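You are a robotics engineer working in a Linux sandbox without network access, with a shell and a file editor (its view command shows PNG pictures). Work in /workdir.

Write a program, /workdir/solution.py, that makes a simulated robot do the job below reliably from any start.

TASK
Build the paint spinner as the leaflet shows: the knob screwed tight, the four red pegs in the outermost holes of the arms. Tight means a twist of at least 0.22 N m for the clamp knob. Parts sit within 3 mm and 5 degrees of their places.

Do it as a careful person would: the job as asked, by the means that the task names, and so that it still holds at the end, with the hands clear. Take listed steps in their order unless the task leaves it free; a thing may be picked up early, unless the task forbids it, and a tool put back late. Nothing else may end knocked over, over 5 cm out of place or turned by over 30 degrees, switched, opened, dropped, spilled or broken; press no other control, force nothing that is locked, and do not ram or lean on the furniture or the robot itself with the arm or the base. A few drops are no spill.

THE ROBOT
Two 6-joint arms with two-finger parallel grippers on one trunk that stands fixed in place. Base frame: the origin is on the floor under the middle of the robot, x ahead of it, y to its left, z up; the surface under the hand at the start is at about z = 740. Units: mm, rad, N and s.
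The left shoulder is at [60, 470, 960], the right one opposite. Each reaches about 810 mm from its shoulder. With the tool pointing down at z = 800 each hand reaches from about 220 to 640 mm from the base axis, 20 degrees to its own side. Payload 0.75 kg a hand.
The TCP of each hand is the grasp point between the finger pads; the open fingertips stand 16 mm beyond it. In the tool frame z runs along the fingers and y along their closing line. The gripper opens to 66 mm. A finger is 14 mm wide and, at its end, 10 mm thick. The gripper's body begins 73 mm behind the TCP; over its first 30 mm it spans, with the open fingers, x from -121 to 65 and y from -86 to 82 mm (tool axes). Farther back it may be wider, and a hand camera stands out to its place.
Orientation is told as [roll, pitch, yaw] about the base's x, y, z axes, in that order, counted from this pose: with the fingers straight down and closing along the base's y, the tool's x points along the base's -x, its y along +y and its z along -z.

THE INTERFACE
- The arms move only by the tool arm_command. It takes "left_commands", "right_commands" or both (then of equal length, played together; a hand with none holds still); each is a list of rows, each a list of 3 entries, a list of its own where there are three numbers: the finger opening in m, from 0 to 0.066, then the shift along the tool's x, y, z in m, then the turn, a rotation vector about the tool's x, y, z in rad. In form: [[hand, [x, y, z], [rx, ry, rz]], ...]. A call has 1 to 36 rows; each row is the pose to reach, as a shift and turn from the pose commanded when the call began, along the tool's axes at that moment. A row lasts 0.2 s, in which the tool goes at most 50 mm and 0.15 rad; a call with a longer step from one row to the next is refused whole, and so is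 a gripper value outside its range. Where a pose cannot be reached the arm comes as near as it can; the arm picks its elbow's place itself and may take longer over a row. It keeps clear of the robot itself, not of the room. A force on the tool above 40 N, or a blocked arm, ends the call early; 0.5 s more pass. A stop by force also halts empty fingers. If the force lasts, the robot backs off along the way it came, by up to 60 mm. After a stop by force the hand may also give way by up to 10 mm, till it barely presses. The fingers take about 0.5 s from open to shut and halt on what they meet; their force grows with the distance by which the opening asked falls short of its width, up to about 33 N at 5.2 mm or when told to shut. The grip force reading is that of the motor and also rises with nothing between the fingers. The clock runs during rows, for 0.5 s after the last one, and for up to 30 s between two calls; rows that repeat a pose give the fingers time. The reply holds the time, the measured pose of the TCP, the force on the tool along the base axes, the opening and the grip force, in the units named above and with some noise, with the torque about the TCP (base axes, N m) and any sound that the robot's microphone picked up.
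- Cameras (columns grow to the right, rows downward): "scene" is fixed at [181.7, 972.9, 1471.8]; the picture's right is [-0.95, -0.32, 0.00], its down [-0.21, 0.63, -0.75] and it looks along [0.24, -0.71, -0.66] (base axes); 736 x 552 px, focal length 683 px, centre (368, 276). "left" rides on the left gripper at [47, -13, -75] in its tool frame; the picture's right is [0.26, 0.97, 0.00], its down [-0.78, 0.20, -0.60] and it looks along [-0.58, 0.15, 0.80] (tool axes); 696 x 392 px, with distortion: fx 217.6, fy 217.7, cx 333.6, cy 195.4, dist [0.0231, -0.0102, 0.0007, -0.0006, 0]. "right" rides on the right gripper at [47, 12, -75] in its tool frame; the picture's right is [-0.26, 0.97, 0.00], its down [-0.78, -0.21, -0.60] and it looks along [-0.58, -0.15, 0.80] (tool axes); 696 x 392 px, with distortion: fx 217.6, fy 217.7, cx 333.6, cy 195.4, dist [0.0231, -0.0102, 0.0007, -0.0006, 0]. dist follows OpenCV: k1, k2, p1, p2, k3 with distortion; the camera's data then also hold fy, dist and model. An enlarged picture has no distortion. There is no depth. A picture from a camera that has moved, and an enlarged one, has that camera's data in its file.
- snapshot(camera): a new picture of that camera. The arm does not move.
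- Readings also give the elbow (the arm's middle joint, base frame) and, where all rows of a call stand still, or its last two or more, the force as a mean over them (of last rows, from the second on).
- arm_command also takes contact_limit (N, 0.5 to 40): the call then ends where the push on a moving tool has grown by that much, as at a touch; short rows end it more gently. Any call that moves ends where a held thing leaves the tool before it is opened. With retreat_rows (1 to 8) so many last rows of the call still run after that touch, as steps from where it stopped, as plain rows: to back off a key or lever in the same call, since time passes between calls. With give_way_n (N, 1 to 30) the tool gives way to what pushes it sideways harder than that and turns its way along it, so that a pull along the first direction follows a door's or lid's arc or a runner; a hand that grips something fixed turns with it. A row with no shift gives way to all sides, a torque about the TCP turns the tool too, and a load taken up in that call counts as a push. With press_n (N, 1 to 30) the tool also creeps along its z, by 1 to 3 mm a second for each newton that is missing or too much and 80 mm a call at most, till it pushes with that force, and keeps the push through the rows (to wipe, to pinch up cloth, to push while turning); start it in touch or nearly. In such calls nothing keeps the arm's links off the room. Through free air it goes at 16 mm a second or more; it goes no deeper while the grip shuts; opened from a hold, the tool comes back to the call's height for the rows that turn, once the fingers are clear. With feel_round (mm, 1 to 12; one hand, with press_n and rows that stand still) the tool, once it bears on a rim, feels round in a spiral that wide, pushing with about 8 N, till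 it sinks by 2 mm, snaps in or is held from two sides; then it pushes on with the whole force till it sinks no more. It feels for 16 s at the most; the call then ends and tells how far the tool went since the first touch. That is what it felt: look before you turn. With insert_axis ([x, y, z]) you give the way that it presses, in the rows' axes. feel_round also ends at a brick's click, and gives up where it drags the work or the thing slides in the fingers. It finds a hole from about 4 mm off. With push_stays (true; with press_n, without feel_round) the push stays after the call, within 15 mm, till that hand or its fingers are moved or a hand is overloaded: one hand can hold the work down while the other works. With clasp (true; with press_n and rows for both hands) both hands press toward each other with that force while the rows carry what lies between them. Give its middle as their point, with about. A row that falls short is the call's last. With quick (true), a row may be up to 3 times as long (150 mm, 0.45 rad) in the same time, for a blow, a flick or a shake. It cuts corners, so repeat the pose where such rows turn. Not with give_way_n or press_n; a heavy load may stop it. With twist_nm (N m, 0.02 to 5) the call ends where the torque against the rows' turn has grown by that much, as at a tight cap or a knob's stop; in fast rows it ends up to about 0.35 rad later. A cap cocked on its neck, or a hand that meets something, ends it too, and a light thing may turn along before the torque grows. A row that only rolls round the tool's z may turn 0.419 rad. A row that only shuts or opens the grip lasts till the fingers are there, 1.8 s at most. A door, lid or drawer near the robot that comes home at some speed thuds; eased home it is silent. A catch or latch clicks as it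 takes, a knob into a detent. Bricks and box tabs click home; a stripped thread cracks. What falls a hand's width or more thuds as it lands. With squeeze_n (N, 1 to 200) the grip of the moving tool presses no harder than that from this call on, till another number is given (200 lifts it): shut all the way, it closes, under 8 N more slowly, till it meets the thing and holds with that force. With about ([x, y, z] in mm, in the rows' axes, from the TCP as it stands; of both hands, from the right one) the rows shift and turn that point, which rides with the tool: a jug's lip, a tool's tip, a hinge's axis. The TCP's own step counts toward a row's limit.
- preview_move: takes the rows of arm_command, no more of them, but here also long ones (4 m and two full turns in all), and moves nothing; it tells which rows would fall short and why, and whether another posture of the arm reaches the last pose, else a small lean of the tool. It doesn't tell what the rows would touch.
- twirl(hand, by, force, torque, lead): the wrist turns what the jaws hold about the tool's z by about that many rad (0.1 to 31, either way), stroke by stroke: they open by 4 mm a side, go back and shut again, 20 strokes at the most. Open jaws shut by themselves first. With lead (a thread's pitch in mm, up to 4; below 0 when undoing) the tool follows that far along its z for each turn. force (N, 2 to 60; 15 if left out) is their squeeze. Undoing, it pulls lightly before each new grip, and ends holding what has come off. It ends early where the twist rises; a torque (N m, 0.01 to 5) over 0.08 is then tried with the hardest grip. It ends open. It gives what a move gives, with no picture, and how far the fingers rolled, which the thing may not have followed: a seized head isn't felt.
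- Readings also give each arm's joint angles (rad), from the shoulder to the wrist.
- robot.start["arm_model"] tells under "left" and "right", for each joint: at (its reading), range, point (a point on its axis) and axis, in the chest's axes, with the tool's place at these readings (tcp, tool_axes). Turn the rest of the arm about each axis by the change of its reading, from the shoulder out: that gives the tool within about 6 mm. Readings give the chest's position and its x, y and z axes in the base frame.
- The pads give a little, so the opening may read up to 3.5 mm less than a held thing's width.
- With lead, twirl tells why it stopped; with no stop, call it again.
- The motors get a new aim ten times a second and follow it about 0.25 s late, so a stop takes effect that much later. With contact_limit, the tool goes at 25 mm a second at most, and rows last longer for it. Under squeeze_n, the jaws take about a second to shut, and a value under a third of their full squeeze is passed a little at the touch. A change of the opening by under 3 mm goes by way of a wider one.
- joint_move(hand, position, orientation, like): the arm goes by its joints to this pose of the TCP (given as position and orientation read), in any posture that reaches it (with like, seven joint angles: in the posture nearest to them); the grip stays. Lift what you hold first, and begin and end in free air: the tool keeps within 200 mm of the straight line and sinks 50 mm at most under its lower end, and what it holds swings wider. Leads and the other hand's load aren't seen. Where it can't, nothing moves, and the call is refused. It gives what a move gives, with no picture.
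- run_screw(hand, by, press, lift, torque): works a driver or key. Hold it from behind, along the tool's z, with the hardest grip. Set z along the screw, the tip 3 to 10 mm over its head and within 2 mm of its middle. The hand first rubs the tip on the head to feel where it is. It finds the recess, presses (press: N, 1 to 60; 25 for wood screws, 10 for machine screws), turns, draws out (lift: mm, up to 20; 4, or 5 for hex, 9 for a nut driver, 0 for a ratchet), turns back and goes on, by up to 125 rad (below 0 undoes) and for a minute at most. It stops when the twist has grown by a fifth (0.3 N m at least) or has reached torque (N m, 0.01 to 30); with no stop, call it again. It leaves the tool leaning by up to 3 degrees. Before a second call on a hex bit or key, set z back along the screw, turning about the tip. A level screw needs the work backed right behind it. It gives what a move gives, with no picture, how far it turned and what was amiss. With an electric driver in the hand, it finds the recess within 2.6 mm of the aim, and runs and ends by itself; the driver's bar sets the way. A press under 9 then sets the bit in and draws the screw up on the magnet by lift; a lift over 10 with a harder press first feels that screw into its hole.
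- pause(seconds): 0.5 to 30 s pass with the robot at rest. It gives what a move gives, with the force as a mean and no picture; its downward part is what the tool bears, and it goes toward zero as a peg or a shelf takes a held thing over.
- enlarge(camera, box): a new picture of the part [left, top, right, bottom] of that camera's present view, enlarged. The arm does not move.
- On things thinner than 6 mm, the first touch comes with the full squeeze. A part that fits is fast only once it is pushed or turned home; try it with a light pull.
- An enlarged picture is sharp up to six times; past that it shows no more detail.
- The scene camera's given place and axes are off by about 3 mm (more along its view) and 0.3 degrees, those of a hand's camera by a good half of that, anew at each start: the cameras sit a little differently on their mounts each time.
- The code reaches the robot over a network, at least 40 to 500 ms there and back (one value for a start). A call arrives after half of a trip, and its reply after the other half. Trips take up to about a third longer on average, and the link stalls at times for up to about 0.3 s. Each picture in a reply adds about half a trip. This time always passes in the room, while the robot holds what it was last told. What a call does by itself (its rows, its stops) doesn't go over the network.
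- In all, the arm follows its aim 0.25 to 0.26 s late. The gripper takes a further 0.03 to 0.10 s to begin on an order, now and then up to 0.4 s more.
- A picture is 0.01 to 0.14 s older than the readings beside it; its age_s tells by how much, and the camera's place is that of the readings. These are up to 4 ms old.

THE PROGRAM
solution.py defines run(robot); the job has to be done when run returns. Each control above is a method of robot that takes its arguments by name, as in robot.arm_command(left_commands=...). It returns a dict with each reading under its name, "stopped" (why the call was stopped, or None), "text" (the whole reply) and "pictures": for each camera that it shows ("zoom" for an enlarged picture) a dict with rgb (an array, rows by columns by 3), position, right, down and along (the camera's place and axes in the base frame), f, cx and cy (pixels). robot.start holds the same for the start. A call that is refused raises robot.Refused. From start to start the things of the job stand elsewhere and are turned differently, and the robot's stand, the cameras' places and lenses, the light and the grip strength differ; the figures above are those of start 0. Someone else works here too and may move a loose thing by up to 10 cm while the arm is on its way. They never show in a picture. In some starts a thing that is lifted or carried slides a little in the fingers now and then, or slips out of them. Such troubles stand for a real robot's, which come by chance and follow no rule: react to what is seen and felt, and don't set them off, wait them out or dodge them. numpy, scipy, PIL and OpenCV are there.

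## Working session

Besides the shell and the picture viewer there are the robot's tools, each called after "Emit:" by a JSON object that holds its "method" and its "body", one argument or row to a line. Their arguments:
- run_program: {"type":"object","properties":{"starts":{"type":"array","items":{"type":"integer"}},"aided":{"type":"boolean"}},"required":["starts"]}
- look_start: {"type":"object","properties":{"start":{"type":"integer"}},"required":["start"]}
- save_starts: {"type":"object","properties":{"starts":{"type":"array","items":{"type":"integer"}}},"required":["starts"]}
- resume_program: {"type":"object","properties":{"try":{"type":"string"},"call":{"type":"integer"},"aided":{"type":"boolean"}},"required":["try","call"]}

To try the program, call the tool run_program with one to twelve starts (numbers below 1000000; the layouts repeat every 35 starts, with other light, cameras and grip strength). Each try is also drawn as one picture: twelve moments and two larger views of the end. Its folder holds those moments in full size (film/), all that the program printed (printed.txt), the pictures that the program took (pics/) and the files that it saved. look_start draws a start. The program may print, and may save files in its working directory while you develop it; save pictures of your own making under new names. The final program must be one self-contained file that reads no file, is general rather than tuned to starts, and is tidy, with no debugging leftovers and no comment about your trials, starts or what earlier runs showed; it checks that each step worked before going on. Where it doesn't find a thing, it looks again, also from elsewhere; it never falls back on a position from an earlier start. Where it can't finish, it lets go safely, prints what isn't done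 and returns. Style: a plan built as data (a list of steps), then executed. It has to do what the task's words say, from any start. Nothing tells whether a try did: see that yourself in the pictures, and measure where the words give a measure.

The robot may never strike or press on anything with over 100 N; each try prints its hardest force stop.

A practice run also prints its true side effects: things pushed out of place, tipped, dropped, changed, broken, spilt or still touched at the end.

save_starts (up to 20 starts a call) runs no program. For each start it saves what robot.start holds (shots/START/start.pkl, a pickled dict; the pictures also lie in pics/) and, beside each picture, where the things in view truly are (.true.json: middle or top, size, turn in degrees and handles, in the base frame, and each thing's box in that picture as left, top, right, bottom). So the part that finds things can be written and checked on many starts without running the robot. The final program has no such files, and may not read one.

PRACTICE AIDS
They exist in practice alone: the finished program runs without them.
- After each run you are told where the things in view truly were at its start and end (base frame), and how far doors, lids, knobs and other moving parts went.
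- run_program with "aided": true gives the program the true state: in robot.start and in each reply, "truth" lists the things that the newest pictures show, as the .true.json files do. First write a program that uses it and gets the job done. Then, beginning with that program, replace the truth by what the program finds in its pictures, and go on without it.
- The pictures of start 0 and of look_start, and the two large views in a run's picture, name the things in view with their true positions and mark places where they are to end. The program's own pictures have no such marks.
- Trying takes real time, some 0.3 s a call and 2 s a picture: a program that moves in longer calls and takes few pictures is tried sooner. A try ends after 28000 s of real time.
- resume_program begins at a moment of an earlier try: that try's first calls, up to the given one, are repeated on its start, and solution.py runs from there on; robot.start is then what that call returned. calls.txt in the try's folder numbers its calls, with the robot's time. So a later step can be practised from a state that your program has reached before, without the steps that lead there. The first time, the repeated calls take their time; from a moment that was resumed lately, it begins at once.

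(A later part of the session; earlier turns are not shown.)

```bash
cd /workdir; cat src/l_hands.py
```

```text
# ---------------------------------------------------------------- taking and setting parts

STEADY = (4, 4, 1.5, 0.01, 0.01, 0.05)
IN_FINGERS = (2, 1, 1.5, 0.006, 0.04, 0.006)
BY_THE_RIM = (2, 0.3, 2, 0.02, 0.03, 0.02)
ON_ITS_SEAT = (0.5, 0.5, 4, 0.02, 0.02, 0.1)
IN_ITS_HOLE = (1, 1, 0.7, 0.02, 0.02, 0.1)
COCKED = (8, 8, 8, 0.1, 0.1, 0.1)
TIPPING = (0.5, 0.5, 0.5, 0.003, 0.1, 0.1)
BEARING_UNDER_ARMS = pose(p=(0, 0, -28))
# How far outward of the middle of its hole a peg is aimed, at first and after each time that it has caught.
RADIAL_AIMS = (0.05, 0.05, -0.35, 0.45)
# Ways in which a part may have moved in the fingers: a swivel and a slide toward the tips.
SLIPS = [(0, 0), (0, 4), (0, -4), (0.2, 0), (-0.2, 0), (0, 8), (0, -8), (0.45, 0), (-0.45, 0)]


def first_of(measured, assumed):
    return assumed if measured is None else measured


def sits(T, target):
    """Whether a part at T is in its place, as far as pictures tell."""
    off = inv(target) @ T
    return norm(off[:2, 3]) < 2.5 and abs(off[2, 3]) < 2.8 and angle(off[:3, 2], UP) < 0.08


def fresh_spot(misses, sight):
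    """Where to try next, from the measured place of a seat; that is least sure along the line of sight."""
    grid, sight = np.array(list(itertools.product(steps(-4, 4, 0.25), repeat=2))), unit(sight[:2])

    def nearness(spots, to):
        return np.exp(-0.5 * ((spots - to) ** 2).sum(-1) / 0.8 ** 2)

    along, across = grid @ sight, grid @ (sight[::-1] * (1, -1))
    chance = np.exp(-0.5 * ((along / 1.6) ** 2 + (across / 0.9) ** 2))
    for miss in misses:
        chance *= 1 - 0.9 * nearness(grid, miss)
    return grid[(nearness(grid[:, None], grid) @ chance).argmax()]


class Hands(Bench):
    """Takes one part at a time, keeps track of it in the fingers and sets it down."""

    def review(self, arm, near):
        """Checks that the loose things round a point are still there; tells which have moved."""
        view, moved = self.snapshot(arm), []
        if self.held:
            view.screens = [(self.held.shape, view.tool @ self.in_hand)]
        for thing in self.but(self.held):
            if thing.loose and norm(thing.at - near) < 150 + thing.shape.radius:
                shown, whole = (len(outline(v, thing.shape, thing.T, others)[0])
                                for v, others in ((view, self.screens(thing)), (view.unmasked(), ())))
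                if shown > 0.5 * whole and fit([view], thing.shape, thing.T, STEADY, self.screens(thing), 5)[1] < 0.4:
                    reach = 120 + thing.shape.radius
                    area = (*(thing.at[:2] - reach), *(thing.at[:2] + reach))
                    merit, T = self.search(thing, [view], candidates([view], thing.name, area, 4))
                    if merit > SEEN and norm(T[:3, 3] - thing.at) > 6:
                        thing.T, moved = T, moved + [thing]
        return moved

    def take(self, thing, reach):
        """Looks at a part from close by and grips it."""
        arm, grip, tool = reach.grip.arm, reach.grip, reach.tool
        on_part = inv(reach.T) @ tool
        hand = hand_points(arm, tool, WIDE_OPEN)
        first = next((height for height in (75, 95, 120) if not self.in_bowl(thing.at)
                      and all(other.gap(hand + height * reach.rise) > 18 for other in self.but(thing))), 120)
        self.travel(arm, shifted(tool, first * reach.rise))
        arm.fingers(grip.opening, squeeze_n=200)
        if self.review(arm, thing.at):
            raise Trouble("something has been moved")
        if first > 75:
            arm.settle(shifted(tool, (first - 10) * reach.rise), 2.0, 3)
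        views = []
        for height in (45, 20):
            arm.settle(shifted(tool, height * reach.rise), 3.0, 2, 15 if first == 75 else 8)
            views.append(self.picture(arm, thing, apply(tool, PAD)))
            T, support = self.fit_resting(thing, views, 8)
            if support < SEEN:
                thing.lost = True
                raise Trouble(f"the {thing.name} is not where it was")
            thing.T = T
            tool = turned_like(T, on_part, tool, symmetry(thing.name))
        tool[2, 3] += max(0.0, min(self.floor(thing) - thing.at[2], 3))
        for tolerance in (3, 4, 6):
            arm.settle(shifted(tool, 6 * reach.rise), 1.0, 4)
            arm.move(tool, 3, free=False)
            if arm.T[2, 3] - tool[2, 3] < -0.5 or norm(arm.T[:2, 3] - tool[:2, 3]) > 1.5:
                arm.move(tool, 3, free=False)
            arm.relax()
            if norm(arm.T[:3, 3] - tool[:3, 3]) < tolerance:
                arm.fingers(0)
                break
        self.grip, thing.loose = grip, True
        if not self.gripping():
            thing.lost = True
            arm.fingers(grip.opening)
            arm.move(shifted(arm.T, 45 * reach.rise), 8, free=False)
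            raise Trouble(f"the fingers do not get hold of the {thing.name}")
        self.held = thing
        self.in_hand = inv(turned_like(thing.T, grip.on_part(), tool, symmetry(thing.name))) @ thing.T

    def pick_up(self, thing, reach):
        """Takes a part and lifts it; it is kept low till it is clear of the bowl and of the table's edge."""
        arm, board = reach.grip.arm, self.named("board")
        self.take(thing, reach)
        if reach.out is not None:
            arm.move(shifted(arm.T, reach.out + 3 * UP), 3, free=False)
        self.lift()
        part = apply(arm.T @ self.in_hand, thing.shape.skin)
        load, inward = np.vstack([hand_points(arm, arm.T, arm.width), part]), board.T[:3, 0]
        shifts = np.arange(10, 90 - inland(part.mean(0), board), 10)
        free = list(itertools.takewhile(lambda by: all(other.gap(load + by * inward) > 9 for other in self.but(thing)), shifts))
        if free and arm.strain(shifted(arm.T, free[-1] * inward)) < np.inf:
            arm.move(shifted(arm.T, free[-1] * inward), 8)

    def floor(self, thing):
        """The height of the board or the table, whichever is nearer to a thing's bottom."""
        return min(BOARD_Z, TABLE_Z, key=lambda z: abs(z - thing.at[2]))

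    def gripping(self):
        return max(self.grip.width - 4.5, 1.2) < self.grip.arm.width < self.grip.width + 3

    def lift(self, height=20):
        arm = self.grip.arm
        arm.move(shifted(arm.T, height * UP), 5, free=False)
        self.check_grip()

    def bring(self, goal):
        self.travel(self.grip.arm, goal)
        self.check_grip()

    def check_grip(self):
        if not self.gripping():
            raise Trouble(f"the {self.held.name} has slipped")

    def picture(self, arm, thing, point):
        """A closeup of a small thing, or of a big one round a point."""
        if thing.shape.radius < 30:
            return self.closeup(arm, thing.skin.mean(0), thing.shape.size / 2 + 22)
        return self.closeup(arm, point, 130 if thing.name == "bowl" else 70)

    def measure_held(self, view):
        """Finds how the held part sits in the fingers; it may have slid or swivelled between the pads."""
        thing, best = self.held, (None, 0.0)
        shape, spread, reach, turn = (SHAPES["collar"], BY_THE_RIM, 2, 0.15) if thing.name == "bowl" else (
            thing.shape, IN_FINGERS, 4, 0.0)
        for swivel, slide in SLIPS:
            in_hand = pose(rot_y(swivel), PAD + (0, 0, slide)) @ pose(p=-PAD) @ self.in_hand
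            thing.T = view.tool @ in_hand
            T, support = fit([view], shape, thing.T, spread, self.screens(thing), reach, turn, inv(in_hand) @ pose(p=PAD))
            best = (T, support) if support > best[1] + 0.05 else best
            if best[1] > 0.68:
                break
        if best[1] < SEEN or not self.gripping():
            raise Trouble(f"the {thing.name} is not seen in the fingers")
        thing.T, self.in_hand = best[0], inv(view.tool) @ best[0]
        view.screens = [(thing.shape, thing.T)]

    def lower(self, tool, free, push):
        """Lowers the hand in short steps to a pose and a little beyond, or till it bears on something.
        Above the height free nothing is in the way."""
        arm = self.grip.arm
        for height in steps(-push, arm.T[2, 3] - tool[2, 3], 3.0)[-2::-1]:
            arm.move(shifted(tool, height * UP), 3, free=height > free)
            if arm.T[2, 3] - tool[2, 3] - height > 2.5 and height < free:
                break

    def let_go(self):
        arm, thing = self.grip.arm, self.held
        thing.T, self.held = arm.T @ self.in_hand, None
        arm.relax()
        arm.fingers(self.grip.opening)
        arm.move(shifted(arm.T, 45 * UP), 8, free=False)

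    def stand(self, reach):
        """Stands the held part on the board."""
        arm, thing = self.grip.arm, self.held
        self.bring(shifted(reach.tool, 50 * UP))
        if self.review(arm, reach.T[:3, 3]):
            raise Trouble("something has been moved")
        arm.move(shifted(reach.tool, 15 * UP), 10)
        self.measure_held(self.held_picture())
        tool = turned_like(reach.T, inv(self.in_hand), reach.tool, symmetry(thing.name))
        arm.settle(shifted(tool, 6 * UP), 1.5, 2)
        self.lower(tool, 3, 3)
        self.let_go()
        self.check_resting(thing, self.picture(arm, thing, apply(tool, PAD)))

    def check_resting(self, thing, view):
        """Measures where a thing that was let go has come to rest."""
        T, support = self.fit_resting(thing, [view], 10)
        if support > SEEN:
            thing.T = T
        else:
            self.find(thing)

    def locate(self, seat, views, reach=5.0, turn=0.06, doubt=4.0):
        """Measures a seat by the part that carries it; gives its pose, or None if it is not seen.
        The spinner as a whole is taken to have shifted and turned as that part has."""
        parent, pivot = self.named(seat.on), pose(p=seat.at)
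        spins = parent.name in ROTOR
        tilt = 0.012 if spins and seat.part != "peg" else 0.003
        spread = (doubt, doubt, 1.2 if spins else 0.7, tilt, tilt, 0.1)
        shape, screens = SHAPES[seat.sight or seat.on], self.screens(parent)
        T, support = fit(views, shape, parent.T, spread, screens, reach, turn * spins)
        if support < 0.85 and len(views) > 1:
            alone = fit(views[-1:], shape, parent.T, spread, screens, 6, turn * spins)
            T, support = alone if alone[1] > support + 0.1 else (T, support)
        if support < SEEN:
            return None
        axis, moved = pose(p=parent.at), np.r_[T[:2, 3] - parent.at[:2], 0]
        spin = axis @ pose(rot_z(rotvec(inv(parent.T) @ T)[2])) @ inv(axis)
        for thing in self.things:
            if thing.name in HOLDS and not thing.loose:
                thing.T = shifted(spin @ thing.T if thing.name in ROTOR else thing.T, moved)
        return T @ pivot

    def line_up(self, seat, tool, turn):
        """Brings the held part over its seat and measures both; gives the seat's pose and the tool's for it."""
        arm, thing = self.grip.arm, self.held
        over, views, target = (seat.depth + 13) * UP, [], self.place_of(seat)
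        if thing.name == "bowl":
            self.bring(shifted(tool, over + 20 * UP))
        else:
            aside = [(cost, shifted(tool, over) @ pose(p=(-15, y * arm.sign, -30))) for cost, y in ((3, 0), (0, 38), (1, -38))]
            self.bring(min(aside, key=lambda option: option[0] + arm.strain(option[1]))[1])
            views = [self.closeup(arm, target[:3, 3], 20 if seat.sight else 45)]
            views[0].screens = [(thing.shape, arm.T @ self.in_hand)]
            target = self.locate(seat, views, 7, 0.8 if seat.on == "hub" else 0.15)
            if target is None:
                target = self.locate(seat, views, 7, 0.8)
            if target is None:
                raise Trouble(f"the {seat.on} is not seen")
        self.measure_held(self.held_picture())
        tool = turned_like(target @ turn, inv(self.in_hand), tool, symmetry(thing.name))
        arm.move(shifted(tool, over + 20 * UP), 12)
        for _ in range(3):
            arm.settle(shifted(tool, over), 1.5, 2, 6)
            view = self.held_picture()
            self.measure_held(view)
            measured = self.locate(seat, views + [view], 2 if views else 6)
            if measured is None and not views:
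                foot = self.named("foot")
                foot.loose = foot.lost = True
                raise Trouble("the foot is not seen under the bowl")
            target = first_of(measured, target)
            before, tool = tool, turned_like(target @ turn, inv(self.in_hand), tool, symmetry(thing.name))
            if norm(tool[:3, 3] - before[:3, 3]) < 5:
                break
        return target, tool

    def work_in(self, seat, target, tool, misses):
        """Lowers the held part on its seat, and tells whether it sits.  Where it bears short of it, it is lifted a
        little and tried close by: at a fresh spot if it has missed, round about if it has entered and catches."""
        arm, caught = self.grip.arm, None
        for peck in range(9):
            if caught is None:
                aim = shifted(tool, np.r_[fresh_spot(misses, target[:3, 3] - apply(tool, arm.mount[:3, 3])), 0])
                arm.settle(shifted(aim, (seat.depth + 3) * UP), 0.6, 4, 4)
            else:
                aim = shifted(tool, caught * (1, 1, 0) + 1.8 * rot_z(2.4 * peck)[:, 0])
                arm.move(shifted(aim, (caught[2] + 2.5) * UP), 3, free=False)
            self.lower(aim, seat.depth + 1, 3)
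            off = arm.T[:3, 3] - tool[:3, 3]
            if off[2] < 2.8:
                misses.append(off[:2])
                break
            if off[2] > seat.depth - 3.5:
                misses.append(off[:2])
                caught = None
            elif caught is None or off[2] < caught[2] - 2:
                caught = off
        view = self.held_picture()
        self.measure_held(view)
        return sits(self.held.T, self.recheck(seat, view, target))

    def ease_in(self, seat, target, tool, misses):
        """Lets the held peg creep into its hole by sight, and tells whether it is in.  It must not bear on the
        arm: the rotor tips at a touch, and in falling back it throws out the other pegs."""
        arm, peg, bar = self.grip.arm, self.held, self.named(seat.on)
        at_rest, axes = target @ inv(pose(p=seat.at)), rot_z(heading(target[:3, :3] @ seat.at))
        level, touches, backing = target[2, 3], 0, False
        arm.settle(shifted(tool, (seat.depth + 3) * UP), 0.8, 3, 4)
        arm.fingers(0, squeeze_n=1)
        arm.relax()
        for look in range(70):
            view = self.held_picture()
            peg.T = view.tool @ self.in_hand
            clear = peg.at[2] - level > seat.depth + 0.3
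            if clear:
                self.measure_held(view)
            view.screens = [(peg.shape, peg.T)]
            T, support = fit([view], bar.shape, at_rest, TIPPING, self.screens(bar), 2, 0.0, BEARING_UNDER_ARMS)
            if support < SEEN or not self.gripping():
                break
            off, dip = (peg.at - apply(T, seat.at)) @ axes, level - apply(T, seat.at)[2]
            at_rest, level = T if clear else at_rest, level - dip * max(1 / (look + 1), 0.35 if clear else 0.1)
            touches = touches + 1 if dip > 0.65 and look and not clear else 0
            if touches == 2 and not backing:
                misses.append(off[:2])
            backing, inside = touches == 2 or backing and not clear, off[2] < seat.depth - 3
            if inside and (dip < 0.35 if backing else off[2] < 3.5 and not touches):
                return True
            miss = np.array([RADIAL_AIMS[len(misses) % len(RADIAL_AIMS)] - off[0], 0 if inside else -off[1]])
            if clear and (abs(np.r_[miss, off[2] - seat.depth]) > (0.9, 1.6, 4.5)).any():
                arm.move(shifted(arm.T, axes @ np.r_[miss, seat.depth + 2.5 - off[2]]), 1.5)
                arm.relax()
            else:
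                ready = inside or (abs(miss) < np.array([0.3, 0.9]) * max(1, off[2] - seat.depth + 1.4)).all()
                arm.creep(0.6 * np.r_[miss, 1 if backing else -1 if ready and not touches else 0], axes)
        arm.move(shifted(arm.T, (level + seat.depth + 6 - peg.at[2]) * UP), 1.5, free=False)
        arm.fingers(0, squeeze_n=200)
        return False

    def seat(self, seat, reach):
        """Lines the held part up over its seat by sight, lowers it on and lets go."""
        arm, thing, tool, misses = self.grip.arm, self.held, reach.tool, []
        turn = pose((inv(self.named(seat.on).T) @ reach.T)[:3, :3])
        for _ in range(4):
            target, tool = self.line_up(seat, tool, turn)
            if (self.ease_in if thing.name == "peg" else self.work_in)(seat, target, tool, misses):
                break
            self.lift(max(0.0, tool[2, 3] + seat.depth + 10 - arm.T[2, 3]))
        else:
            raise Trouble(f"the {thing.name} does not go on")
        self.let_go()
        self.check_seated(arm, thing, seat, target)

    def recheck(self, seat, view, target):
        """A seat's pose now; those on the rotor give way at a touch."""
        return first_of(self.locate(seat, [view], 2, doubt=1.0), target) if seat.on in ROTOR else target

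    def held_picture(self):
        arm, thing = self.grip.arm, self.held
        return self.closeup(arm, apply(arm.T @ self.in_hand, 10 * UP), 50 if thing.shape.radius > 30 else 36)

    def seen_on(self, seat, thing, view, target):
        """Whether a view shows a part on its seat; if so, it counts as a part of the spinner from now on."""
        spread = {"bowl": STEADY, "peg": IN_ITS_HOLE}.get(thing.name, ON_ITS_SEAT)
        guess = turned_like(target, np.eye(4), thing.T, 0.0)
        T, support = fit([view], thing.shape, guess, spread, self.screens(thing), 2, 0.8 if thing.name == "hub" else 0.0)
        if support < SEEN or not sits(T, target) or thing.name == "peg" and (support < 0.52 or view.redness(T) < 0.5):
            return False
        thing.T, thing.loose, thing.lost = turned_like(self.place_of(seat), np.eye(4), T, 0.0), False, False
        return True

    def place_of(self, seat):
        return self.named(seat.on).T @ pose(p=seat.at)

    def check_seated(self, arm, thing, seat, target):
        """Looks whether a part that was let go sits in its place."""
        view = self.closeup(arm, target[:3, 3] + 10 * UP, 130 if thing.name == "bowl" else 50)
        if not self.seen_on(seat, thing, view, self.recheck(seat, view, target)):
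            thing.lost = thing.loose
            raise Trouble(f"the {thing.name} is not in its place")
```

```bash
cd /workdir; cat src/k_bench.py
```

```text
# ---------------------------------------------------------------- looking and moving about

CONTENTS = ("board", "holder", "foot", "bowl", "blue arm", "orange arm", "hub", "knob", "bearing") + 4 * ("peg",)
ROTOR = ("hub", "blue arm", "orange arm", "knob", "peg")
LEAFLET_ON_BOARD = pose(rot_y(-0.941), (200, -3, -6))
# Tool poses (x, y, z, yaw, lean) from which the bench is first pictured.
SURVEY = {
    "left": [(300, 560, 1000, 0, 0.15), (420, 520, 1000, 0, 0.5), (400, 250, 980, -0.2, 0.5), (280, 250, 1000, 0.5, 0.1),
             (300, 60, 960, -0.9, 0.1), (430, 90, 960, -0.5, 0.45), (400, 200, 940, -1.7, 0), (520, 260, 940, -2.6, -0.3)],
    "right": [(290, -350, 1000, 0, 0.15), (430, -330, 1000, -0.2, 0.5), (480, -250, 950, -1.0, 0.1),
              (290, -170, 1000, -0.3, 0.15), (430, -90, 960, 0.4, 0.5), (300, -60, 960, 0.9, 0.1), (420, -220, 940, 1.7, 0),
              (580, -230, 930, 2.7, -0.4)],
}
SEEN = 0.45
ALLOWANCE = 3600.0  # s; after so long no new search or attempt is begun
ASKEW = (3, 3, 3, 0.1, 0.1, 0.1)
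AT_A_GLANCE = (2, 2, 1, 0.02, 0.02, 0.02)


class Bench:
    """The two arms, what is known of the things before them, and the part in hand."""

    def __init__(self, robot):
        self.robot = robot
        self.arms = left, right = Arm(robot, "left"), Arm(robot, "right")
        left.partner, right.partner = right, left
        self.things = []
        self.held = self.grip = self.in_hand = None

    def named(self, name):
        return next(thing for thing in self.things if thing.name == name)

    def but(self, *these):
        return [thing for thing in self.things if thing not in these]

    def check_time(self):
        if self.arms[0].reply["time_s"] > ALLOWANCE:
            raise Trouble("it takes too long")

    def travel(self, arm, goal, alone=True, sag=0.0):
        """Takes a hand up, over the things and down to goal; the other one first gets out of its way."""
        if alone:
            self.park(arm.partner)
        load, speed = hand_skin(arm.sign, round(arm.width))[::3], 35.0
        laden = self.held and self.grip.arm is arm
        if laden:
            load, speed = np.vstack([load, apply(self.in_hand, self.held.shape.skin)]), 15.0
        start, leaflet = arm.T, [thing for thing in self.things if thing.name == "leaflet"]
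        swept = np.vstack([apply(T, load[::5]) for T in [start] + arm.line(start, goal, 45)])
        top = BODY_EDGE[1] + 15 if swept[:, 0].min() < BODY_EDGE[0] + 40 else BOARD_Z + 45
        top = max([top] + [thing.skin[:, 2].max() for thing in self.but(self.held, *leaflet)
                           if plan_gap(swept, thing.skin).min() < 40])
        drop = max(T[2, 3] - apply(T, load)[:, 2].min() for T in [start] + arm.line(start, goal, 45))
        up, over = (shifted(T, max(0.0, top + 18 + sag + drop - T[2, 3]) * UP) for T in (start, goal))
        for back in (0, 50, 100, 150):
            stops = [start, up] + [shifted(T, (-back, 0, 0)) for T in (up, over) if back] + [over, goal]
            legs = [arm.line(a, b, speed) for a, b in zip(stops, stops[1:])]
            if all(thing.gap(apply(T, load)) > 6 for thing in leaflet for leg in legs[1:-1] for T in leg[:-1]):
                break
        arm.follow(sum(legs, []))
        if not laden:
            arm.resync()

    def park(self, arm):
        rest = tool_pose((260, arm.sign * 520, 1030))
        if norm(arm.T[:3, 3] - rest[:3, 3]) > 40:
            self.travel(arm, rest, alone=False)

    def snapshot(self, arm):
        return View(self.robot.snapshot(camera=arm.side)["pictures"][arm.side], arm)

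    def closeup(self, arm, centres, radius):
        """An enlarged picture of the surroundings of some points."""
        lens = self.robot.start["pictures"][arm.side]
        size = np.array(lens["rgb"].shape[1::-1])
        local = apply(inv(arm.T @ arm.mount), centres).reshape(-1, 3)
        pixels, span = local[:, :2] / local[:, 2:] * lens["f"] + (lens["cx"], lens["cy"]), radius / local[:, 2:] * lens["f"]
        low, high = np.clip((pixels - span).min(0), 0, size), np.clip((pixels + span).max(0), 0, size)
        half = size / 2 * np.clip(((high - low) / size).max(), 1 / 6, 1)
        middle = np.clip((low + high) / 2, half, size - half)
        box = [int(x) for x in np.r_[middle - half, middle + half]]
        return View(self.robot.enlarge(camera=arm.side, box=box)["pictures"]["zoom"], arm)

    def screens(self, thing):
        """The things that may hide some of this one."""
        return [(other.shape, other.T) for other in self.but(self.held) if other.name not in ("board", "leaflet", thing.name)
                and norm(other.at - thing.at) < other.shape.size + thing.shape.size + 120]

    def stances(self, thing):
        """How a thing may stand at its place, on the board, on the table or across the edge: poses and spreads."""
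        T = upright(*thing.at[:2], BOARD_Z, heading(thing.T[:3, 0]))
        flat, found = (6, 6, 1.5, 0.008, 0.008, 0.15), []
        if thing.name == "board":
            return [(T, flat)]
        board = self.named("board")
        local = apply(inv(board.T), T[:3, 3])
        beyond = abs(local[:2]) - board.shape.skin[:, :2].max(0)
        out, past = board.T[:3, beyond.argmax()] * np.sign(local[beyond.argmax()]), beyond.max()
        extent = (thing.shape.skin[thing.shape.skin[:, 2] < 2] @ T[:3, :3].T @ out).max()
        if past < 4:
            found.append((T, flat))
        if -4 < past < extent + 2 and extent > 10:
            edge = pose(p=T[:3, 3] - past * out)
            tilt = np.arcsin((BOARD_Z - TABLE_Z) / (max(past, 0) + extent))
            found.append((edge @ pose(rot(tilt * np.cross(UP, out))) @ inv(edge) @ T, (6, 6, 2.5, 0.06, 0.06, 0.15)))
        if -extent < past < 4 and 10 < extent < 30:
            found += [(corner, ASKEW) for corner in tipped(T, 0.22) if corner[:3, 2] @ out > 0.1]
        if past > min(extent - 4, 15):
            found.append((shifted(T, (TABLE_Z - BOARD_Z) * UP), flat))
        return found

    def fit_resting(self, thing, views, reach):
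        """Fits a thing that rests near where it is thought to be; gives its pose and the support for it."""
        if not thing.on_bench:
            level = inv(thing.T) @ pose(p=thing.skin.mean(0))
            return fit(views, thing.shape, thing.T, ASKEW, self.screens(thing), reach, 0.15 * thing.lying, level)
        period = KINDS[thing.name].period
        turn = 0.0 if not period else period / 2 if period < 2 else min(0.07, reach / thing.shape.radius)
        return max((fit(views, thing.shape, T, spread, self.screens(thing), reach, turn) for T, spread in self.stances(thing)),
                   key=lambda found: found[1])

    def search(self, thing, views, guesses):
        """Of the guesses, the one that fits best and is no other thing: its merit and its pose."""
        best = (0.0, guesses[0][1])
        for score, T in sorted(guesses, key=lambda guess: -guess[0]):
            trial = Thing(thing.name, T)
            near = [view for view in views if view.shows(apply(T, [(0, 0, KINDS[thing.name].level)]), 5)[0]]
            near = sorted(views if thing.shape.size > 200 else near, key=lambda view: -norm(view.eye - trial.at))
            if near and score > best[0]:
                trial.T, support = self.fit_resting(trial, near if thing.shape.size > 200 else near[-4:], 6)
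                body = np.vstack([trial.skin, trial.skin.mean(0)])
                if all(other.gap(body) > -3 for other in self.but(thing) if other.name not in ("board", "leaflet")):
                    best = max(best, (score * support, trial.T), key=lambda found: found[0])
        return best

    def lookout(self, point, before, arms):
        """Pictures a point from close by and above, from another side than the views before."""
        options, spinner = [], [(thing.shape, thing.T) for thing in self.things if thing.name in HOLDS and not thing.loose]
        for arm, yaw, lean in itertools.product(arms, np.arange(12) * np.pi / 6, (-0.55, -0.3, 0.0, 0.3, 0.5)):
            T = tool_pose((0, 0, 0), yaw, lean)
            T = shifted(T, point - apply(T, (-20, 0, 180)))
            T[2, 3] = max(T[2, 3], 915)
            eye = apply(T, arm.mount[:3, 3])
            same = sum(np.exp(-norm(eye - view.eye) / 70) for view in before)
            hidden = any(shape.hides(apply(inv(at), [point + 10 * UP]), apply(inv(at), eye), 5)[0]
                         for shape, at in spinner if shape is SHAPES["bowl"])
            options.append((0.3 * arm.strain(T) + (angle(eye - point, UP) / 0.6) ** 2 + 3 * same + 4 * hidden, arm, T))
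        for cost, arm, T in sorted(options, key=lambda option: option[0]):
            if cost < np.inf and crowding(hand_points(arm, T, WIDE_OPEN), self.things)[0] < 0.1:
                self.travel(arm, T)
                arm.fingers(WIDE_OPEN)
                view = self.snapshot(arm)
                view.screens = spinner
                return [view]
        return []

    def from_bowl(self, point):
        """How far a point is from the axis of the bowl, once that is on the foot."""
        bowls = [bowl for bowl in self.things if bowl.name == "bowl" and not bowl.loose]
        return min((norm(point[:2] - bowl.at[:2]) for bowl in bowls), default=np.inf)

    def in_bowl(self, point):
        return self.from_bowl(point) < 125 and point[2] > BOARD_Z + 18

    def guesses(self, thing, views, point):
        """How a part may have come to rest round a point: on the bench or in the bowl, upright or not."""
        reach, found = 130 + thing.shape.radius, []
        area = (*(point[:2] - reach), *(point[:2] + reach))
        floors = [(BOARD_Z, False), (BOARD_Z, True), (TABLE_Z, True)]
        floors += [(bowl.at[2] + 3, lying) for bowl in self.but(thing) if bowl.name == "bowl" and not bowl.loose
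                   for lying in (False, True)]
        for floor, lying in floors:
            if not lying or thing.name in ROLLERS:
                found += [(score, T) for score, T in candidates(views, thing.name, area, 5, floor, lying)
                          if (self.in_bowl(T[:3, 3]) if floor > BOARD_Z else self.from_bowl(T[:3, 3]) > 95)]
        return found + [(0.8, T) for T in slanting_bars(views, thing.name, area)] if symmetry(thing.name) else found

    def bears_out(self, view, thing, T):
        """Whether one picture by itself shows a part at T."""
        support = fit([view], thing.shape, T, AT_A_GLANCE, self.screens(Thing(thing.name, T)), 3)[1]
        return support > SEEN and (thing.name != "peg" or view.redness(T) > 0.4)

    def spot(self, thing, views, point):
        """The pose in which the views show a part, at its last place or round a point; None if they do not."""
        merit, T = 0.0, thing.T
        if not thing.on_bench and len(views) > 1 and norm(point[:2] - thing.at[:2]) < 30:
            T, merit = max((self.fit_resting(Thing(thing.name, T), views, 8) for T in tipped(thing.T)), key=lambda f: f[1])
        if merit < 0.6 or not self.bears_out(views[-1], thing, T):
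            merit, T = self.search(thing, views, self.guesses(thing, views, point))
        return T if merit > SEEN else None

    def find(self, thing):
        """Looks for a thing at its last place and round it, from several sides, and then all over the bench,
        till two pictures agree on where it is."""
        grid = [np.array([x, y, BOARD_Z]) for x in (320, 485, 650) for y in steps(-450, 680, 190)]
        last, views = np.r_[thing.at[:2], min(thing.at[2], 830)], []
        thing.lost = True
        for point in 4 * [last] + sorted(grid, key=lambda point: norm(point - last)):
            self.check_time()
            for _ in range(3):
                views = views[-3:] + self.lookout(point, views, self.arms)
                T = self.spot(thing, views, point)
                if T is None:
                    break
                point = T[:3, 3]
                if sum(self.bears_out(view, thing, T) for view in views) > 1:
                    thing.T, thing.lost = T, False
                    return
        raise Trouble(f"the {thing.name} is nowhere to be seen")

    def find_lost(self):
        for thing in self.things:
            if thing.lost:
                self.find(thing)

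    def survey(self):
        """Pictures the bench, calibrates the hands and finds everything."""
        views = []
        for arm in self.arms:
            self.park(arm)
        for shift in (0, 35, -35):
            for arm in self.arms:
                for x, y, z, yaw, lean in SURVEY[arm.side]:
                    arm.move(tool_pose((x - abs(shift), y + shift, z), yaw + shift / 150, lean), 35)
                    views.append(self.snapshot(arm))
                self.park(arm)
            if calibrate(self.arms, views):
                break
        else:
            raise Trouble("the hands' pictures do not agree")
        self.things, missing = [], []
        guesses = {name: candidates(views, name, BENCH, CONTENTS.count(name) + (45 if KINDS[name].shiny else 3))
                   for name in set(CONTENTS)}
        for name in CONTENTS:
            thing = Thing(name, np.eye(4), loose=name in HOLDS)
            merit, thing.T = self.search(thing, views, guesses[name])
            (self.things if merit > SEEN or name == "board" else missing).append(thing)
        leaflet = Thing("leaflet", self.named("board").T @ LEAFLET_ON_BOARD)
        T, support = fit(views, leaflet.shape, leaflet.T, (2, 12, 8, 0.02, 0.01, 0.02), reach=16)
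        self.things.append(Thing("leaflet", T) if support > SEEN else leaflet)
        for thing in missing:
            self.find(thing)
            self.things.append(thing)
```

```bash
cd /workdir; cat src/j_planner.py; cat src/f_parts.py
```

```text
# ---------------------------------------------------------------- choosing grips and places

# How far the fingers may lean from a part's axis: for fine work, for a far part, to stand up
# a fallen one, and to carry it as it lies.
LEANS = (-0.3, -0.15, 0.0, 0.15, 0.3, 0.45, 0.58, 0.68, 0.76)
FAR_LEANS = LEANS + (0.83, 0.9, 0.96)
RIGHTING = (-0.76, 0.86, 0.96)
CROSSWISE = tuple(way * (np.pi / 2 + lean) for way in (-1, 1) for lean in (-0.26, -0.13, 0.0, 0.13, 0.26))
MOVE_COST = 1.5
HANDOVER = np.array([400.0, -35.0])


@dataclasses.dataclass(frozen=True)
class Grip:
    """Which arm holds a part, where along it, and how far the fingers lean about their closing line.
    A fallen peg may also be held higher or lower than usual, or by its two ends."""
    arm: Arm
    name: str
    along: float
    lean: float
    rise: float = 0.0
    endwise: bool = False

    def on_part(self, roll=0.0):
        """The tool's pose in the part's axes."""
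        hold = HOLDS[self.name]
        height = max(hold.height, 2 + 3.5 * np.cos(self.lean) + 5.4 * abs(np.sin(self.lean)) + 18 * abs(roll)) + self.rise
        turn = pose(rot((roll + self.endwise * np.pi / 2, 0, 0)))
        return upright(self.along, hold.across, height) @ turn @ tool_pose((0, 0, 0), 0, self.lean) @ pose(p=-PAD)

    @property
    def rolls(self):
        """How far askew the fingers may come at the part; it turns to fit as they shut."""
        if symmetry(self.name):
            return 0.0, -0.12, 0.12, -0.24, 0.24
        return (0.0, -0.35, 0.35) if self.name == "peg" and self.crosswise and not self.endwise else (0.0,)

    @property
    def width(self):
        return SHAPES[self.name].skin[:, 2].max() if self.endwise else HOLDS[self.name].width

    @property
    def opening(self):
        return min(self.width + HOLDS[self.name].play, WIDE_OPEN)

    @property
    def crosswise(self):
        return self.lean in CROSSWISE

    @property
    def slant(self):
        """How far the fingers are from plumb when the part is set down."""
        return abs(abs(self.lean) - self.crosswise * np.pi / 2)

    @property
    def cost(self):
        awkward = 6 * self.crosswise + self.endwise + abs(self.rise) / 10
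        return (self.slant / 0.65) ** 2 + max(0.0, abs(self.along) - 30) / 35 + awkward


@dataclasses.dataclass
class Reach:
    """A way to have a hand on a part that stands at T, with the loose things that are in its way,
    and how far the part has to be drawn out from beside the bowl, if at all."""
    cost: float = np.inf
    grip: Grip = None
    T: np.ndarray = None
    tool: np.ndarray = None
    blockers: tuple = ()
    out: np.ndarray = None

    @property
    def rise(self):
        """The way from the part to one mm higher, by which the hand comes: plumb, or along the fingers."""
        return UP if self.out is None else self.tool[:3, 2] / min(self.tool[2, 2], -0.6)


def any_grip(name, arms, leans=FAR_LEANS):
    """The grips on a part, and what each costs."""
    leans = sorted({*leans, *(-lean for lean in leans if symmetry(name))})
    grips = [Grip(arm, name, along, lean) for arm in arms for along in HOLDS[name].along for lean in leans]
    return {grip: grip.cost for grip in grips}


def first_grips(thing, arms):
    """The grips with which a thing can be picked up as it stands or lies, and what each costs."""
    if not thing.lying:
        return any_grip(thing.name, arms)
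    grips = list(any_grip(thing.name, arms, RIGHTING + CROSSWISE))
    if thing.name == "peg":
        grips += [dataclasses.replace(grip, rise=rise) for grip in grips if grip.crosswise for rise in (-6, 5)]
        grips += [Grip(arm, "peg", 0.0, way * np.pi / 2, -2.5, True) for arm in arms for way in (-1, 1)]
    return {grip: grip.cost for grip in grips}


def symmetry(name):
    """The turn after which a part can be gripped in the same way; 0 if any will do."""
    return np.pi if len(HOLDS[name].along) > 1 else 0.0


def hand_points(arm, tool, opening):
    return apply(tool, hand_skin(arm.sign, round(opening)))


def crowding(points, things, care=1.0):
    """The cost of being at these points among the things, and the loose ones that would have to go.
    Nearness to the bowl counts care times; as a last resort the fingers may brush its wall."""
    if np.any(points[:, 2] < TABLE_Z + 0.5):
        return np.inf, ()
    cost, blockers = 0.0, ()
    for thing in things:
        room = thing.gap(points)
        if thing.name == "board":
            cost += np.inf if room < -1 else 0.0
        elif room > 2.5:
            cost += max(0.0, 1 - room / 14) ** 2 * (care if thing.name == "bowl" else 1)
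        elif thing.loose:
            cost, blockers = cost + 2 * MOVE_COST, blockers + (thing,)
        else:
            cost += 9 - room if thing.name == "bowl" and room > -1 else np.inf
    return cost, blockers


def ways(T, offers, picking=False, shifts=(0,), taste=None):
    """The ways to have a hand on a part at T, and at T so shifted, with nothing else about; the cheapest first.
    offers gives the grips and what each costs otherwise, taste what a grip costs in a pose of the tool."""
    found = []
    for grip, cost in offers.items():
        yaws = np.arange(0, 2 * np.pi - 0.01, symmetry(grip.name) or np.pi / (24 if grip.crosswise else 12))
        if T[2, 2] > 0.9 and not symmetry(grip.name):
            yaws += heading((T[:3, 3] - SHOULDER[grip.arm.side]) @ T[:3, :3])
        for roll in grip.rolls if picking else (0.0,):
            on_part = grip.on_part(roll)
            for tool in (T @ pose(rot_z(yaw)) @ on_part for yaw in yaws):
                if tool[2, 2] < (-0.85 if grip.crosswise else -0.3):
                    extra = taste(grip, tool) if taste else grip.crosswise * 5 * (1 + tool[2, 2])
                    strain = max(grip.arm.strain(shifted(tool, shift)) for shift in shifts)
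                    found.append(Reach(cost + 10 * abs(roll) + extra + strain, grip, T, tool))
    return sorted((reach for reach in found if reach.cost < np.inf), key=lambda reach: reach.cost)


def way_out(skin, things):
    """How far a part that lies close to the bowl, or under its edge, must be drawn away to be lifted; None if not at all."""
    for bowl in things:
        if bowl.name == "bowl" and not bowl.loose and skin[:, 2].min() < bowl.at[2] - 5:
            apart = (skin[skin[:, 2] < bowl.at[2] + 80] - bowl.at) * (1, 1, 0)
            nearest = apart[np.linalg.norm(apart, axis=1).argmin()]
            if norm(nearest) < 140:
                return (142 - norm(nearest)) * unit(nearest)
    return None


def swept(reach, shifts=(0,)):
    """Points that the hand passes through on its way to a part and back, and those that the part does."""
    hand, shape = hand_points(reach.grip.arm, reach.tool, reach.grip.opening), SHAPES[reach.grip.name]
    part, back = apply(reach.T, shape.skin), [25 * UP, 50 * UP]
    if reach.out is not None:
        back = [reach.out + height * UP for height in (6, 25, 50)]
        shifts = [height * reach.rise for height in (0, 10, 25, 50, 85, 120)]
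    elif shape.radius > 20:
        part = part[:0]
    return np.vstack([hand + shift for shift in shifts] + [hand[::3] + way for way in back]), np.vstack([part + way for way in back])


def cheapest(T, offers, things, picking=False, way=None, taste=None):
    """The cheapest way to have a hand on a part at T among the things, and to draw it along a way if there is one."""
    best, shifts = Reach(), [0] if way is None else np.outer(steps(0, 1, 0.25), way)
    for reach in ways(T, offers, picking, shifts, taste):
        if reach.cost >= best.cost:
            break
        reach.out = way_out(apply(T, SHAPES[reach.grip.name].skin), things) if picking else None
        hand, part = swept(reach, shifts)
        costs, blockers = zip(crowding(hand, things, 4 if picking else 1), crowding(part, things))
        reach.cost, reach.blockers = reach.cost + sum(costs), tuple(dict.fromkeys(sum(blockers, ())))
        best = min(best, reach, key=lambda reach: reach.cost)
    return best


def best_turn(thing, arms, things, rotor):
    """By how much the rotor should be turned for a hand to get at a part that lies under it; None if no turn helps."""
    axis, best, tried = pose(p=rotor[0].at), (np.inf, None), 0
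    for reach in ways(thing.T, first_grips(thing, arms), True):
        if reach.cost >= best[0] or tried > 40:
            break
        points = np.vstack(swept(reach))
        points = points[points[:, 2] < 890]
        cost = reach.cost + crowding(points, things)[0]
        if cost < best[0]:
            tried += 1
            for turn in steps(-np.pi, np.pi, np.pi / 24):
                there = apply(axis @ pose(rot_z(-turn)) @ inv(axis), points)
                total = cost + crowding(there, rotor)[0] + 0.4 * abs(turn) + 0.6 * (abs(turn) > 0.01)
                best = min(best, (total, turn), key=lambda option: option[0])
    return best[1]


def peg_sight(hole, outward, grip, tool):
    """What it costs to set a peg with the camera where this pose has it.  The place of the hole is least sure along
    the line of sight; that should be nearly plumb, and run the way in which the rotor yields."""
    sight = hole - apply(tool, grip.arm.mount[:3, 3])
    return (max(0.0, abs(angle(sight, -UP) - 0.4) - 0.1) / 0.15) ** 2 + 1.5 * (unit(sight[:2]) @ outward[:2]) ** 2


def seatings(name, goals, arms, things, taste=None):
    """For each grip that can hold a part steadily at one of its goals, the best way to do so."""
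    found = {}
    for grip in any_grip(name, arms, LEANS):
        best = min((cheapest(goal, {grip: 1.7 * grip.cost}, things, taste=taste) for goal in goals), key=lambda way: way.cost)
        if best.cost < np.inf:
            found[grip] = best
    limit = max(4, min([way.cost for way in found.values()], default=0) + 0.5)
    return {grip: way for grip, way in found.items() if way.cost < limit}


def free_spots(thing, board, clouds, lying):
    """Poses in which a part can stand or lie on the board, clear of the clouds of points, and the room round each."""
    period = symmetry(thing.name)
    yaws = np.arange(6) * np.pi / 3 if lying else np.arange(0, period, np.pi / 12) if period else [0]
    grid = itertools.product(steps(-165, 165, 22), steps(-435, 435, 22), yaws)
    spots = np.array([board.T @ upright(x, y, 0, yaw) for x, y, yaw in grid])
    half = 60 if lying else thing.shape.skin[:, 1].max()
    spine = np.outer(steps(-95, 95, 20) if period else [0.0], (1, 0, 0))
    points = np.einsum("nab,kb->nka", spots[:, :3, :3], spine) + spots[:, None, :3, 3]
    room = np.min([plan_gap(points, cloud).min(1) for cloud in clouds], axis=0) - half
    middle = points[:, abs(spine[:, 0]) < 55]
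    good = (room > 12) & (plan_gap(middle, board.skin).max(1) < -min(half + 12, 45))
    return spots[good] @ (on_its_side(thing.name) if lying else np.eye(4)), room[good]


def inland(points, board):
    """How far points are from the near edge of the board, which is that of the table too."""
    return apply(inv(board.T), points)[..., 0] - board.shape.skin[:, 0].min()


def stretch(grip, places):
    """Roughly what it costs to reach as far as these places with a grip."""
    beyond = np.linalg.norm(places - SHOULDER[grip.arm.side][:2], axis=1) - 200 * np.sin(grip.slant) - 560
    return (np.maximum(0, beyond) / 25) ** 2


def stopover(thing, onward, arms, things, coming=(), keep_out=(), shun=None, held=None):
    """The cheapest way to pick a part up and stand it where one of the onward grips can take it,
    also when the coming things are there.  A fallen part may first have to be laid elsewhere."""
    board = next(other for other in things if other.name == "board")
    clouds = [other.skin for other in [*things, *coming] if other is not board] + [*keep_out]
    picks = [Reach(0.0, held)] if held else [cheapest(thing.T, first_grips(thing, [arm]), things, True) for arm in arms]
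    best = (np.inf, Reach(), Reach())
    for pick in filter(lambda pick: pick.grip, picks):
        spots, room = free_spots(thing, board, clouds, pick.grip.crosswise)
        offers = any_grip(thing.name, arms, RIGHTING) if pick.grip.crosswise else onward
        xy = spots[:, :2, 3]
        guess = np.maximum(0, 1 - room / 50) + np.linalg.norm(xy - thing.at[:2], axis=1) / 600
        guess += np.maximum(0, 1 - inland(spots[:, :3, 3], board) / 110)
        if shun is not None:
            guess += 1.5 * np.maximum(0, 1 - np.linalg.norm(xy - shun, axis=1) / 200)
        later = np.min([cost + stretch(grip, xy) for grip, cost in offers.items()], axis=0)
        bound, tried = pick.cost + guess + later + stretch(pick.grip, xy), 0
        for k in np.argsort(bound):
            if bound[k] > best[0] - 0.15 or tried > (12 if best[0] < np.inf else 60):
                break
            put = cheapest(spots[k], {pick.grip: 0.0}, things)
            if put.grip and not put.blockers:
                tried += 1
                cost = pick.cost + guess[k] + put.cost + cheapest(spots[k], offers, [*things, *coming]).cost
                best = min(best, (cost, pick, put), key=lambda option: option[0])
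    return best


def choose_site(foot, builder, things):
    """Where the foot should stand for the work, and the loose things in the way of getting it there."""
    board = next(other for other in things if other.name == "board")
    grid = [(x, y, 0) for x in steps(-110, 110, 15) for y in steps(-380, 380, 15)]
    sites = np.vstack([foot.at, apply(board.T, grid)])
    slide = np.linalg.norm(sites - foot.at, axis=1)
    near, far = (np.linalg.norm(sites[:, :2] - SHOULDER[arm.side][:2], axis=1) for arm in (builder, builder.partner))
    cost = (0.8 * (slide > 0) + slide / 400 + (np.maximum(0, near - 480) / 35) ** 2 + (np.maximum(0, far - 770) / 28) ** 2
            + (np.maximum(0, 240 - np.linalg.norm(sites[:, :2] - HANDOVER * (1, builder.sign), axis=1)) / 45) ** 2)
    track = foot.at + np.linspace(0, 1, 12)[:, None, None] * (sites - foot.at)
    in_way = {}
    for thing in things:
        if thing is not board:
            in_way[thing] = (plan_gap(track, thing.skin).min(0) < 76) & (slide > 0)
            if thing.name != "bowl":
                in_way[thing] |= plan_gap(sites, thing.skin) < (150 if thing.loose else 140)
            cost += np.where(in_way[thing], 0.6 * MOVE_COST if thing.loose else np.inf, 0)
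    best = cost.argmin()
    return upright(*sites[best][:2], foot.at[2]), [thing for thing in in_way if in_way[thing][best]]


# ---------------------------------------------------------------- the parts

def square(x0, y0, x1, y1, z):
    corners = [(x0, y0, z), (x1, y0, z), (x1, y1, z), (x0, y1, z)]
    return list(zip(corners, corners[1:] + corners[:1]))


def bar_shape(length, width, height, holes, notch_up=False):
    x, y = length / 2, width / 2
    rings = [(at, 0, height / 2 if notch_up and at == 0 else height, 4.27) for at in holes]
    if notch_up:
        boxes = [((-x, -y, 0), (x, y, height / 2))] + [((s * 10.5, -y, 0), (s * x, y, height)) for s in (-1, 1)]
        top = square(-x, -y, -10.5, y, height) + square(10.5, -y, x, y, height)
    else:
        boxes, top = [((-x, -y, 0), (x, y, height))], square(-x, -y, x, y, height)
    return Shape(boxes, rings=rings, lines=top + square(-x, -y, x, y, 0))


LUGS = [(a * 14.1, b * 14.1) for a in (-1, 1) for b in (-1, 1)]
ARM_HOLES = (-92, -58, 0, 58, 92)
SHAPES = {
    "board": Shape([((-180, -450, -6), (180, 450, 0))], lines=square(-180, -450, 180, 450, 0), spacing=100),
    "leaflet": Shape([((0, -210, -30), (328, 210, 0))], lines=square(0, -210, 328, 210, 0), spacing=100),
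    "holder": bar_shape(200, 36, 14, (-75, -25, 25, 75)),
    "foot": Shape(rounds=[(0, 19, 64.7, 0), (19, 34.6, 19.9, 0), (34, 36, 18, 0), (36, 59.7, 5.8, 0), (59, 62, 4.3, 0)],
                  rings=[(0, 0, z, r) for z, r in ((0.5, 64.7), (19, 64.7), (34.6, 19.9), (36, 18), (59.7, 5.8), (62, 4.3))],
                  flanks=[(36, 59.7, 5.85, 5.85)], spacing=10),
    "spindle": Shape(rounds=[(36, 59.7, 5.8, 0), (59, 62, 4.3, 0)], flanks=[(36, 59.7, 5.85, 5.85)],
                     rings=[(0, 0, 59.7, 5.8), (0, 0, 62, 4.3)]),
    "bowl": Shape(rounds=[(0, 3, 125, 20.4), (0, 84, 125, 122), (0, 12, 24.3, 20.4)], spacing=14,
                  rings=[(0, 0, 84, 125), (0, 0, 84, 122), (0, 0, 12, 20.4), (0, 0, 12, 24.3)]),
    "collar": Shape(rounds=[(0, 12, 24.3, 20.4)], rings=[(0, 0, 12, 20.4), (0, 0, 12, 24.3)]),
    "bearing": Shape(rounds=[(0, 9.6, 16, 6.15)],
                     rings=[(0, 0, z, r) for z, r in ((10, 6.05), (9.6, 8.98), (9.6, 13.03), (10, 15.7), (0.4, 15.75))]),
    "hub": Shape([((x - 3.3, y - 3.3, 30), (x + 3.3, y + 3.3, 37)) for x, y in LUGS], [(0, 30, 24, 0), (30, 52, 4, 0)],
                 rings=[(0, 0, 0, 23.8), (0, 0, 30, 23.65), (0, 0, 53, 3.05)], flanks=[(0, 30, 23.85, 23.85), (30, 52, 4, 4)],
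                 lines=[line for x, y in LUGS for half, z in ((3.3, 37), (2.6, 39))
                        for line in square(x - half, y - half, x + half, y + half, z)]),
    "blue arm": bar_shape(210, 19.9, 12, ARM_HOLES, notch_up=True),
    "orange arm": bar_shape(210, 20.08, 12, ARM_HOLES),
    "knob": Shape(rounds=[(1, 15.7, 16.8, 0), (0, 18, 14.9, 0)], flanks=[(1.2, 15.7, 16.9, 16.9)],
                  rings=[(0, 0, 1.2, 16.8), (0, 0, 15.7, 16.8), (0, 0, 18, 14.9)]),
    "peg": Shape(rounds=[(0, 11, 3.75, 0), (11, 32.7, 8, 0), (32, 36, 6, 0), (36, 40, 3.5, 0)],
                 rings=[(0, 0, 11, 8), (0, 0, 32.7, 8), (0, 0, 40, 3.45)],
                 flanks=[(1, 11, 3.75, 3.75), (11, 32.7, 8, 8), (32.7, 39.3, 8, 4.3)]),
}


@dataclasses.dataclass
class Kind:
    """How a thing is recognised: its colour, the height of its telling slice, the turn after which it
    looks the same (0 if it is round), and whether it mirrors its surroundings, so that colour tells little."""
    colour: tuple
    level: float
    period: float = 0.0
    shiny: bool = False


KINDS = {
    "board": Kind((0.12, 0.17, -0.04), -0.2, np.pi),
    "holder": Kind((0.16, 0.3, 0.18), 13.5, np.pi),
    "foot": Kind((-0.02, -0.03, -0.55), 18.5),
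    "bowl": Kind((0, 0.03, 0.3), 83.5),
    "bearing": Kind((0.6, 0.17, -0.3), 9.5),
    "hub": Kind((0, 0.01, 0.3), 29.5, np.pi / 2, shiny=True),
    "blue arm": Kind((-0.43, -0.5, -0.3), 11.5, np.pi),
    "orange arm": Kind((0.63, 0.8, -0.3), 11.5, np.pi),
    "knob": Kind((0, 0, -0.88), 15),
    "peg": Kind((1.17, 0.04, -0.72), 25),
}


ROLLERS = ("bearing", "hub", "knob", "peg")


def on_its_side(name):
    """The pose of a round part that has fallen over, from the spot on the floor under its middle."""
    shape = SHAPES[name]
    return pose(rot_y(np.pi / 2), (-shape.skin[:, 2].mean(), 0, shape.radius))


@dataclasses.dataclass
class Hold:
    """How a part is gripped: its width between the fingers, the height of the pads over its
    bottom, their places across it and, for a bar, along it, and how much wider the fingers open."""
    width: float
    height: float
    across: float = 0.0
    along: tuple = (0.0,)
    play: float = 18.0


BAR_HOLD = Hold(20, 5.5, along=(-80, -55, -30, 30, 55, 80))
HOLDS = {"foot": Hold(40, 28), "bowl": Hold(3, 57.5, across=122), "bearing": Hold(32, 5.5), "hub": Hold(48, 19),
         "blue arm": BAR_HOLD, "orange arm": BAR_HOLD, "knob": Hold(34, 8), "peg": Hold(16, 22.5, play=10)}


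@dataclasses.dataclass(eq=False)
class Thing:
    """Something on the bench; loose if it may be moved about, lost if it has to be looked for."""
    name: str
    T: np.ndarray
    loose: bool = False
    lost: bool = False

    @property
    def shape(self):
        return SHAPES[self.name]

    @property
    def at(self):
        return self.T[:3, 3]

    @property
    def skin(self):
        return apply(self.T, self.shape.skin)

    @property
    def lying(self):
        return self.T[2, 2] < 0.6

    @property
    def on_bench(self):
        """Whether it stands on the board or the table."""
        return self.T[2, 2] > 0.93 and self.at[2] < BOARD_Z + 10

    def gap(self, points):
        """The least distance from the points to the thing, as far as they are near it."""
        local = (points - self.at) @ self.T[:3, :3]
        near = local[(local * local).sum(1) < (self.shape.size + 30) ** 2]
        return self.shape.distance(near).min() if len(near) else 30.0
```

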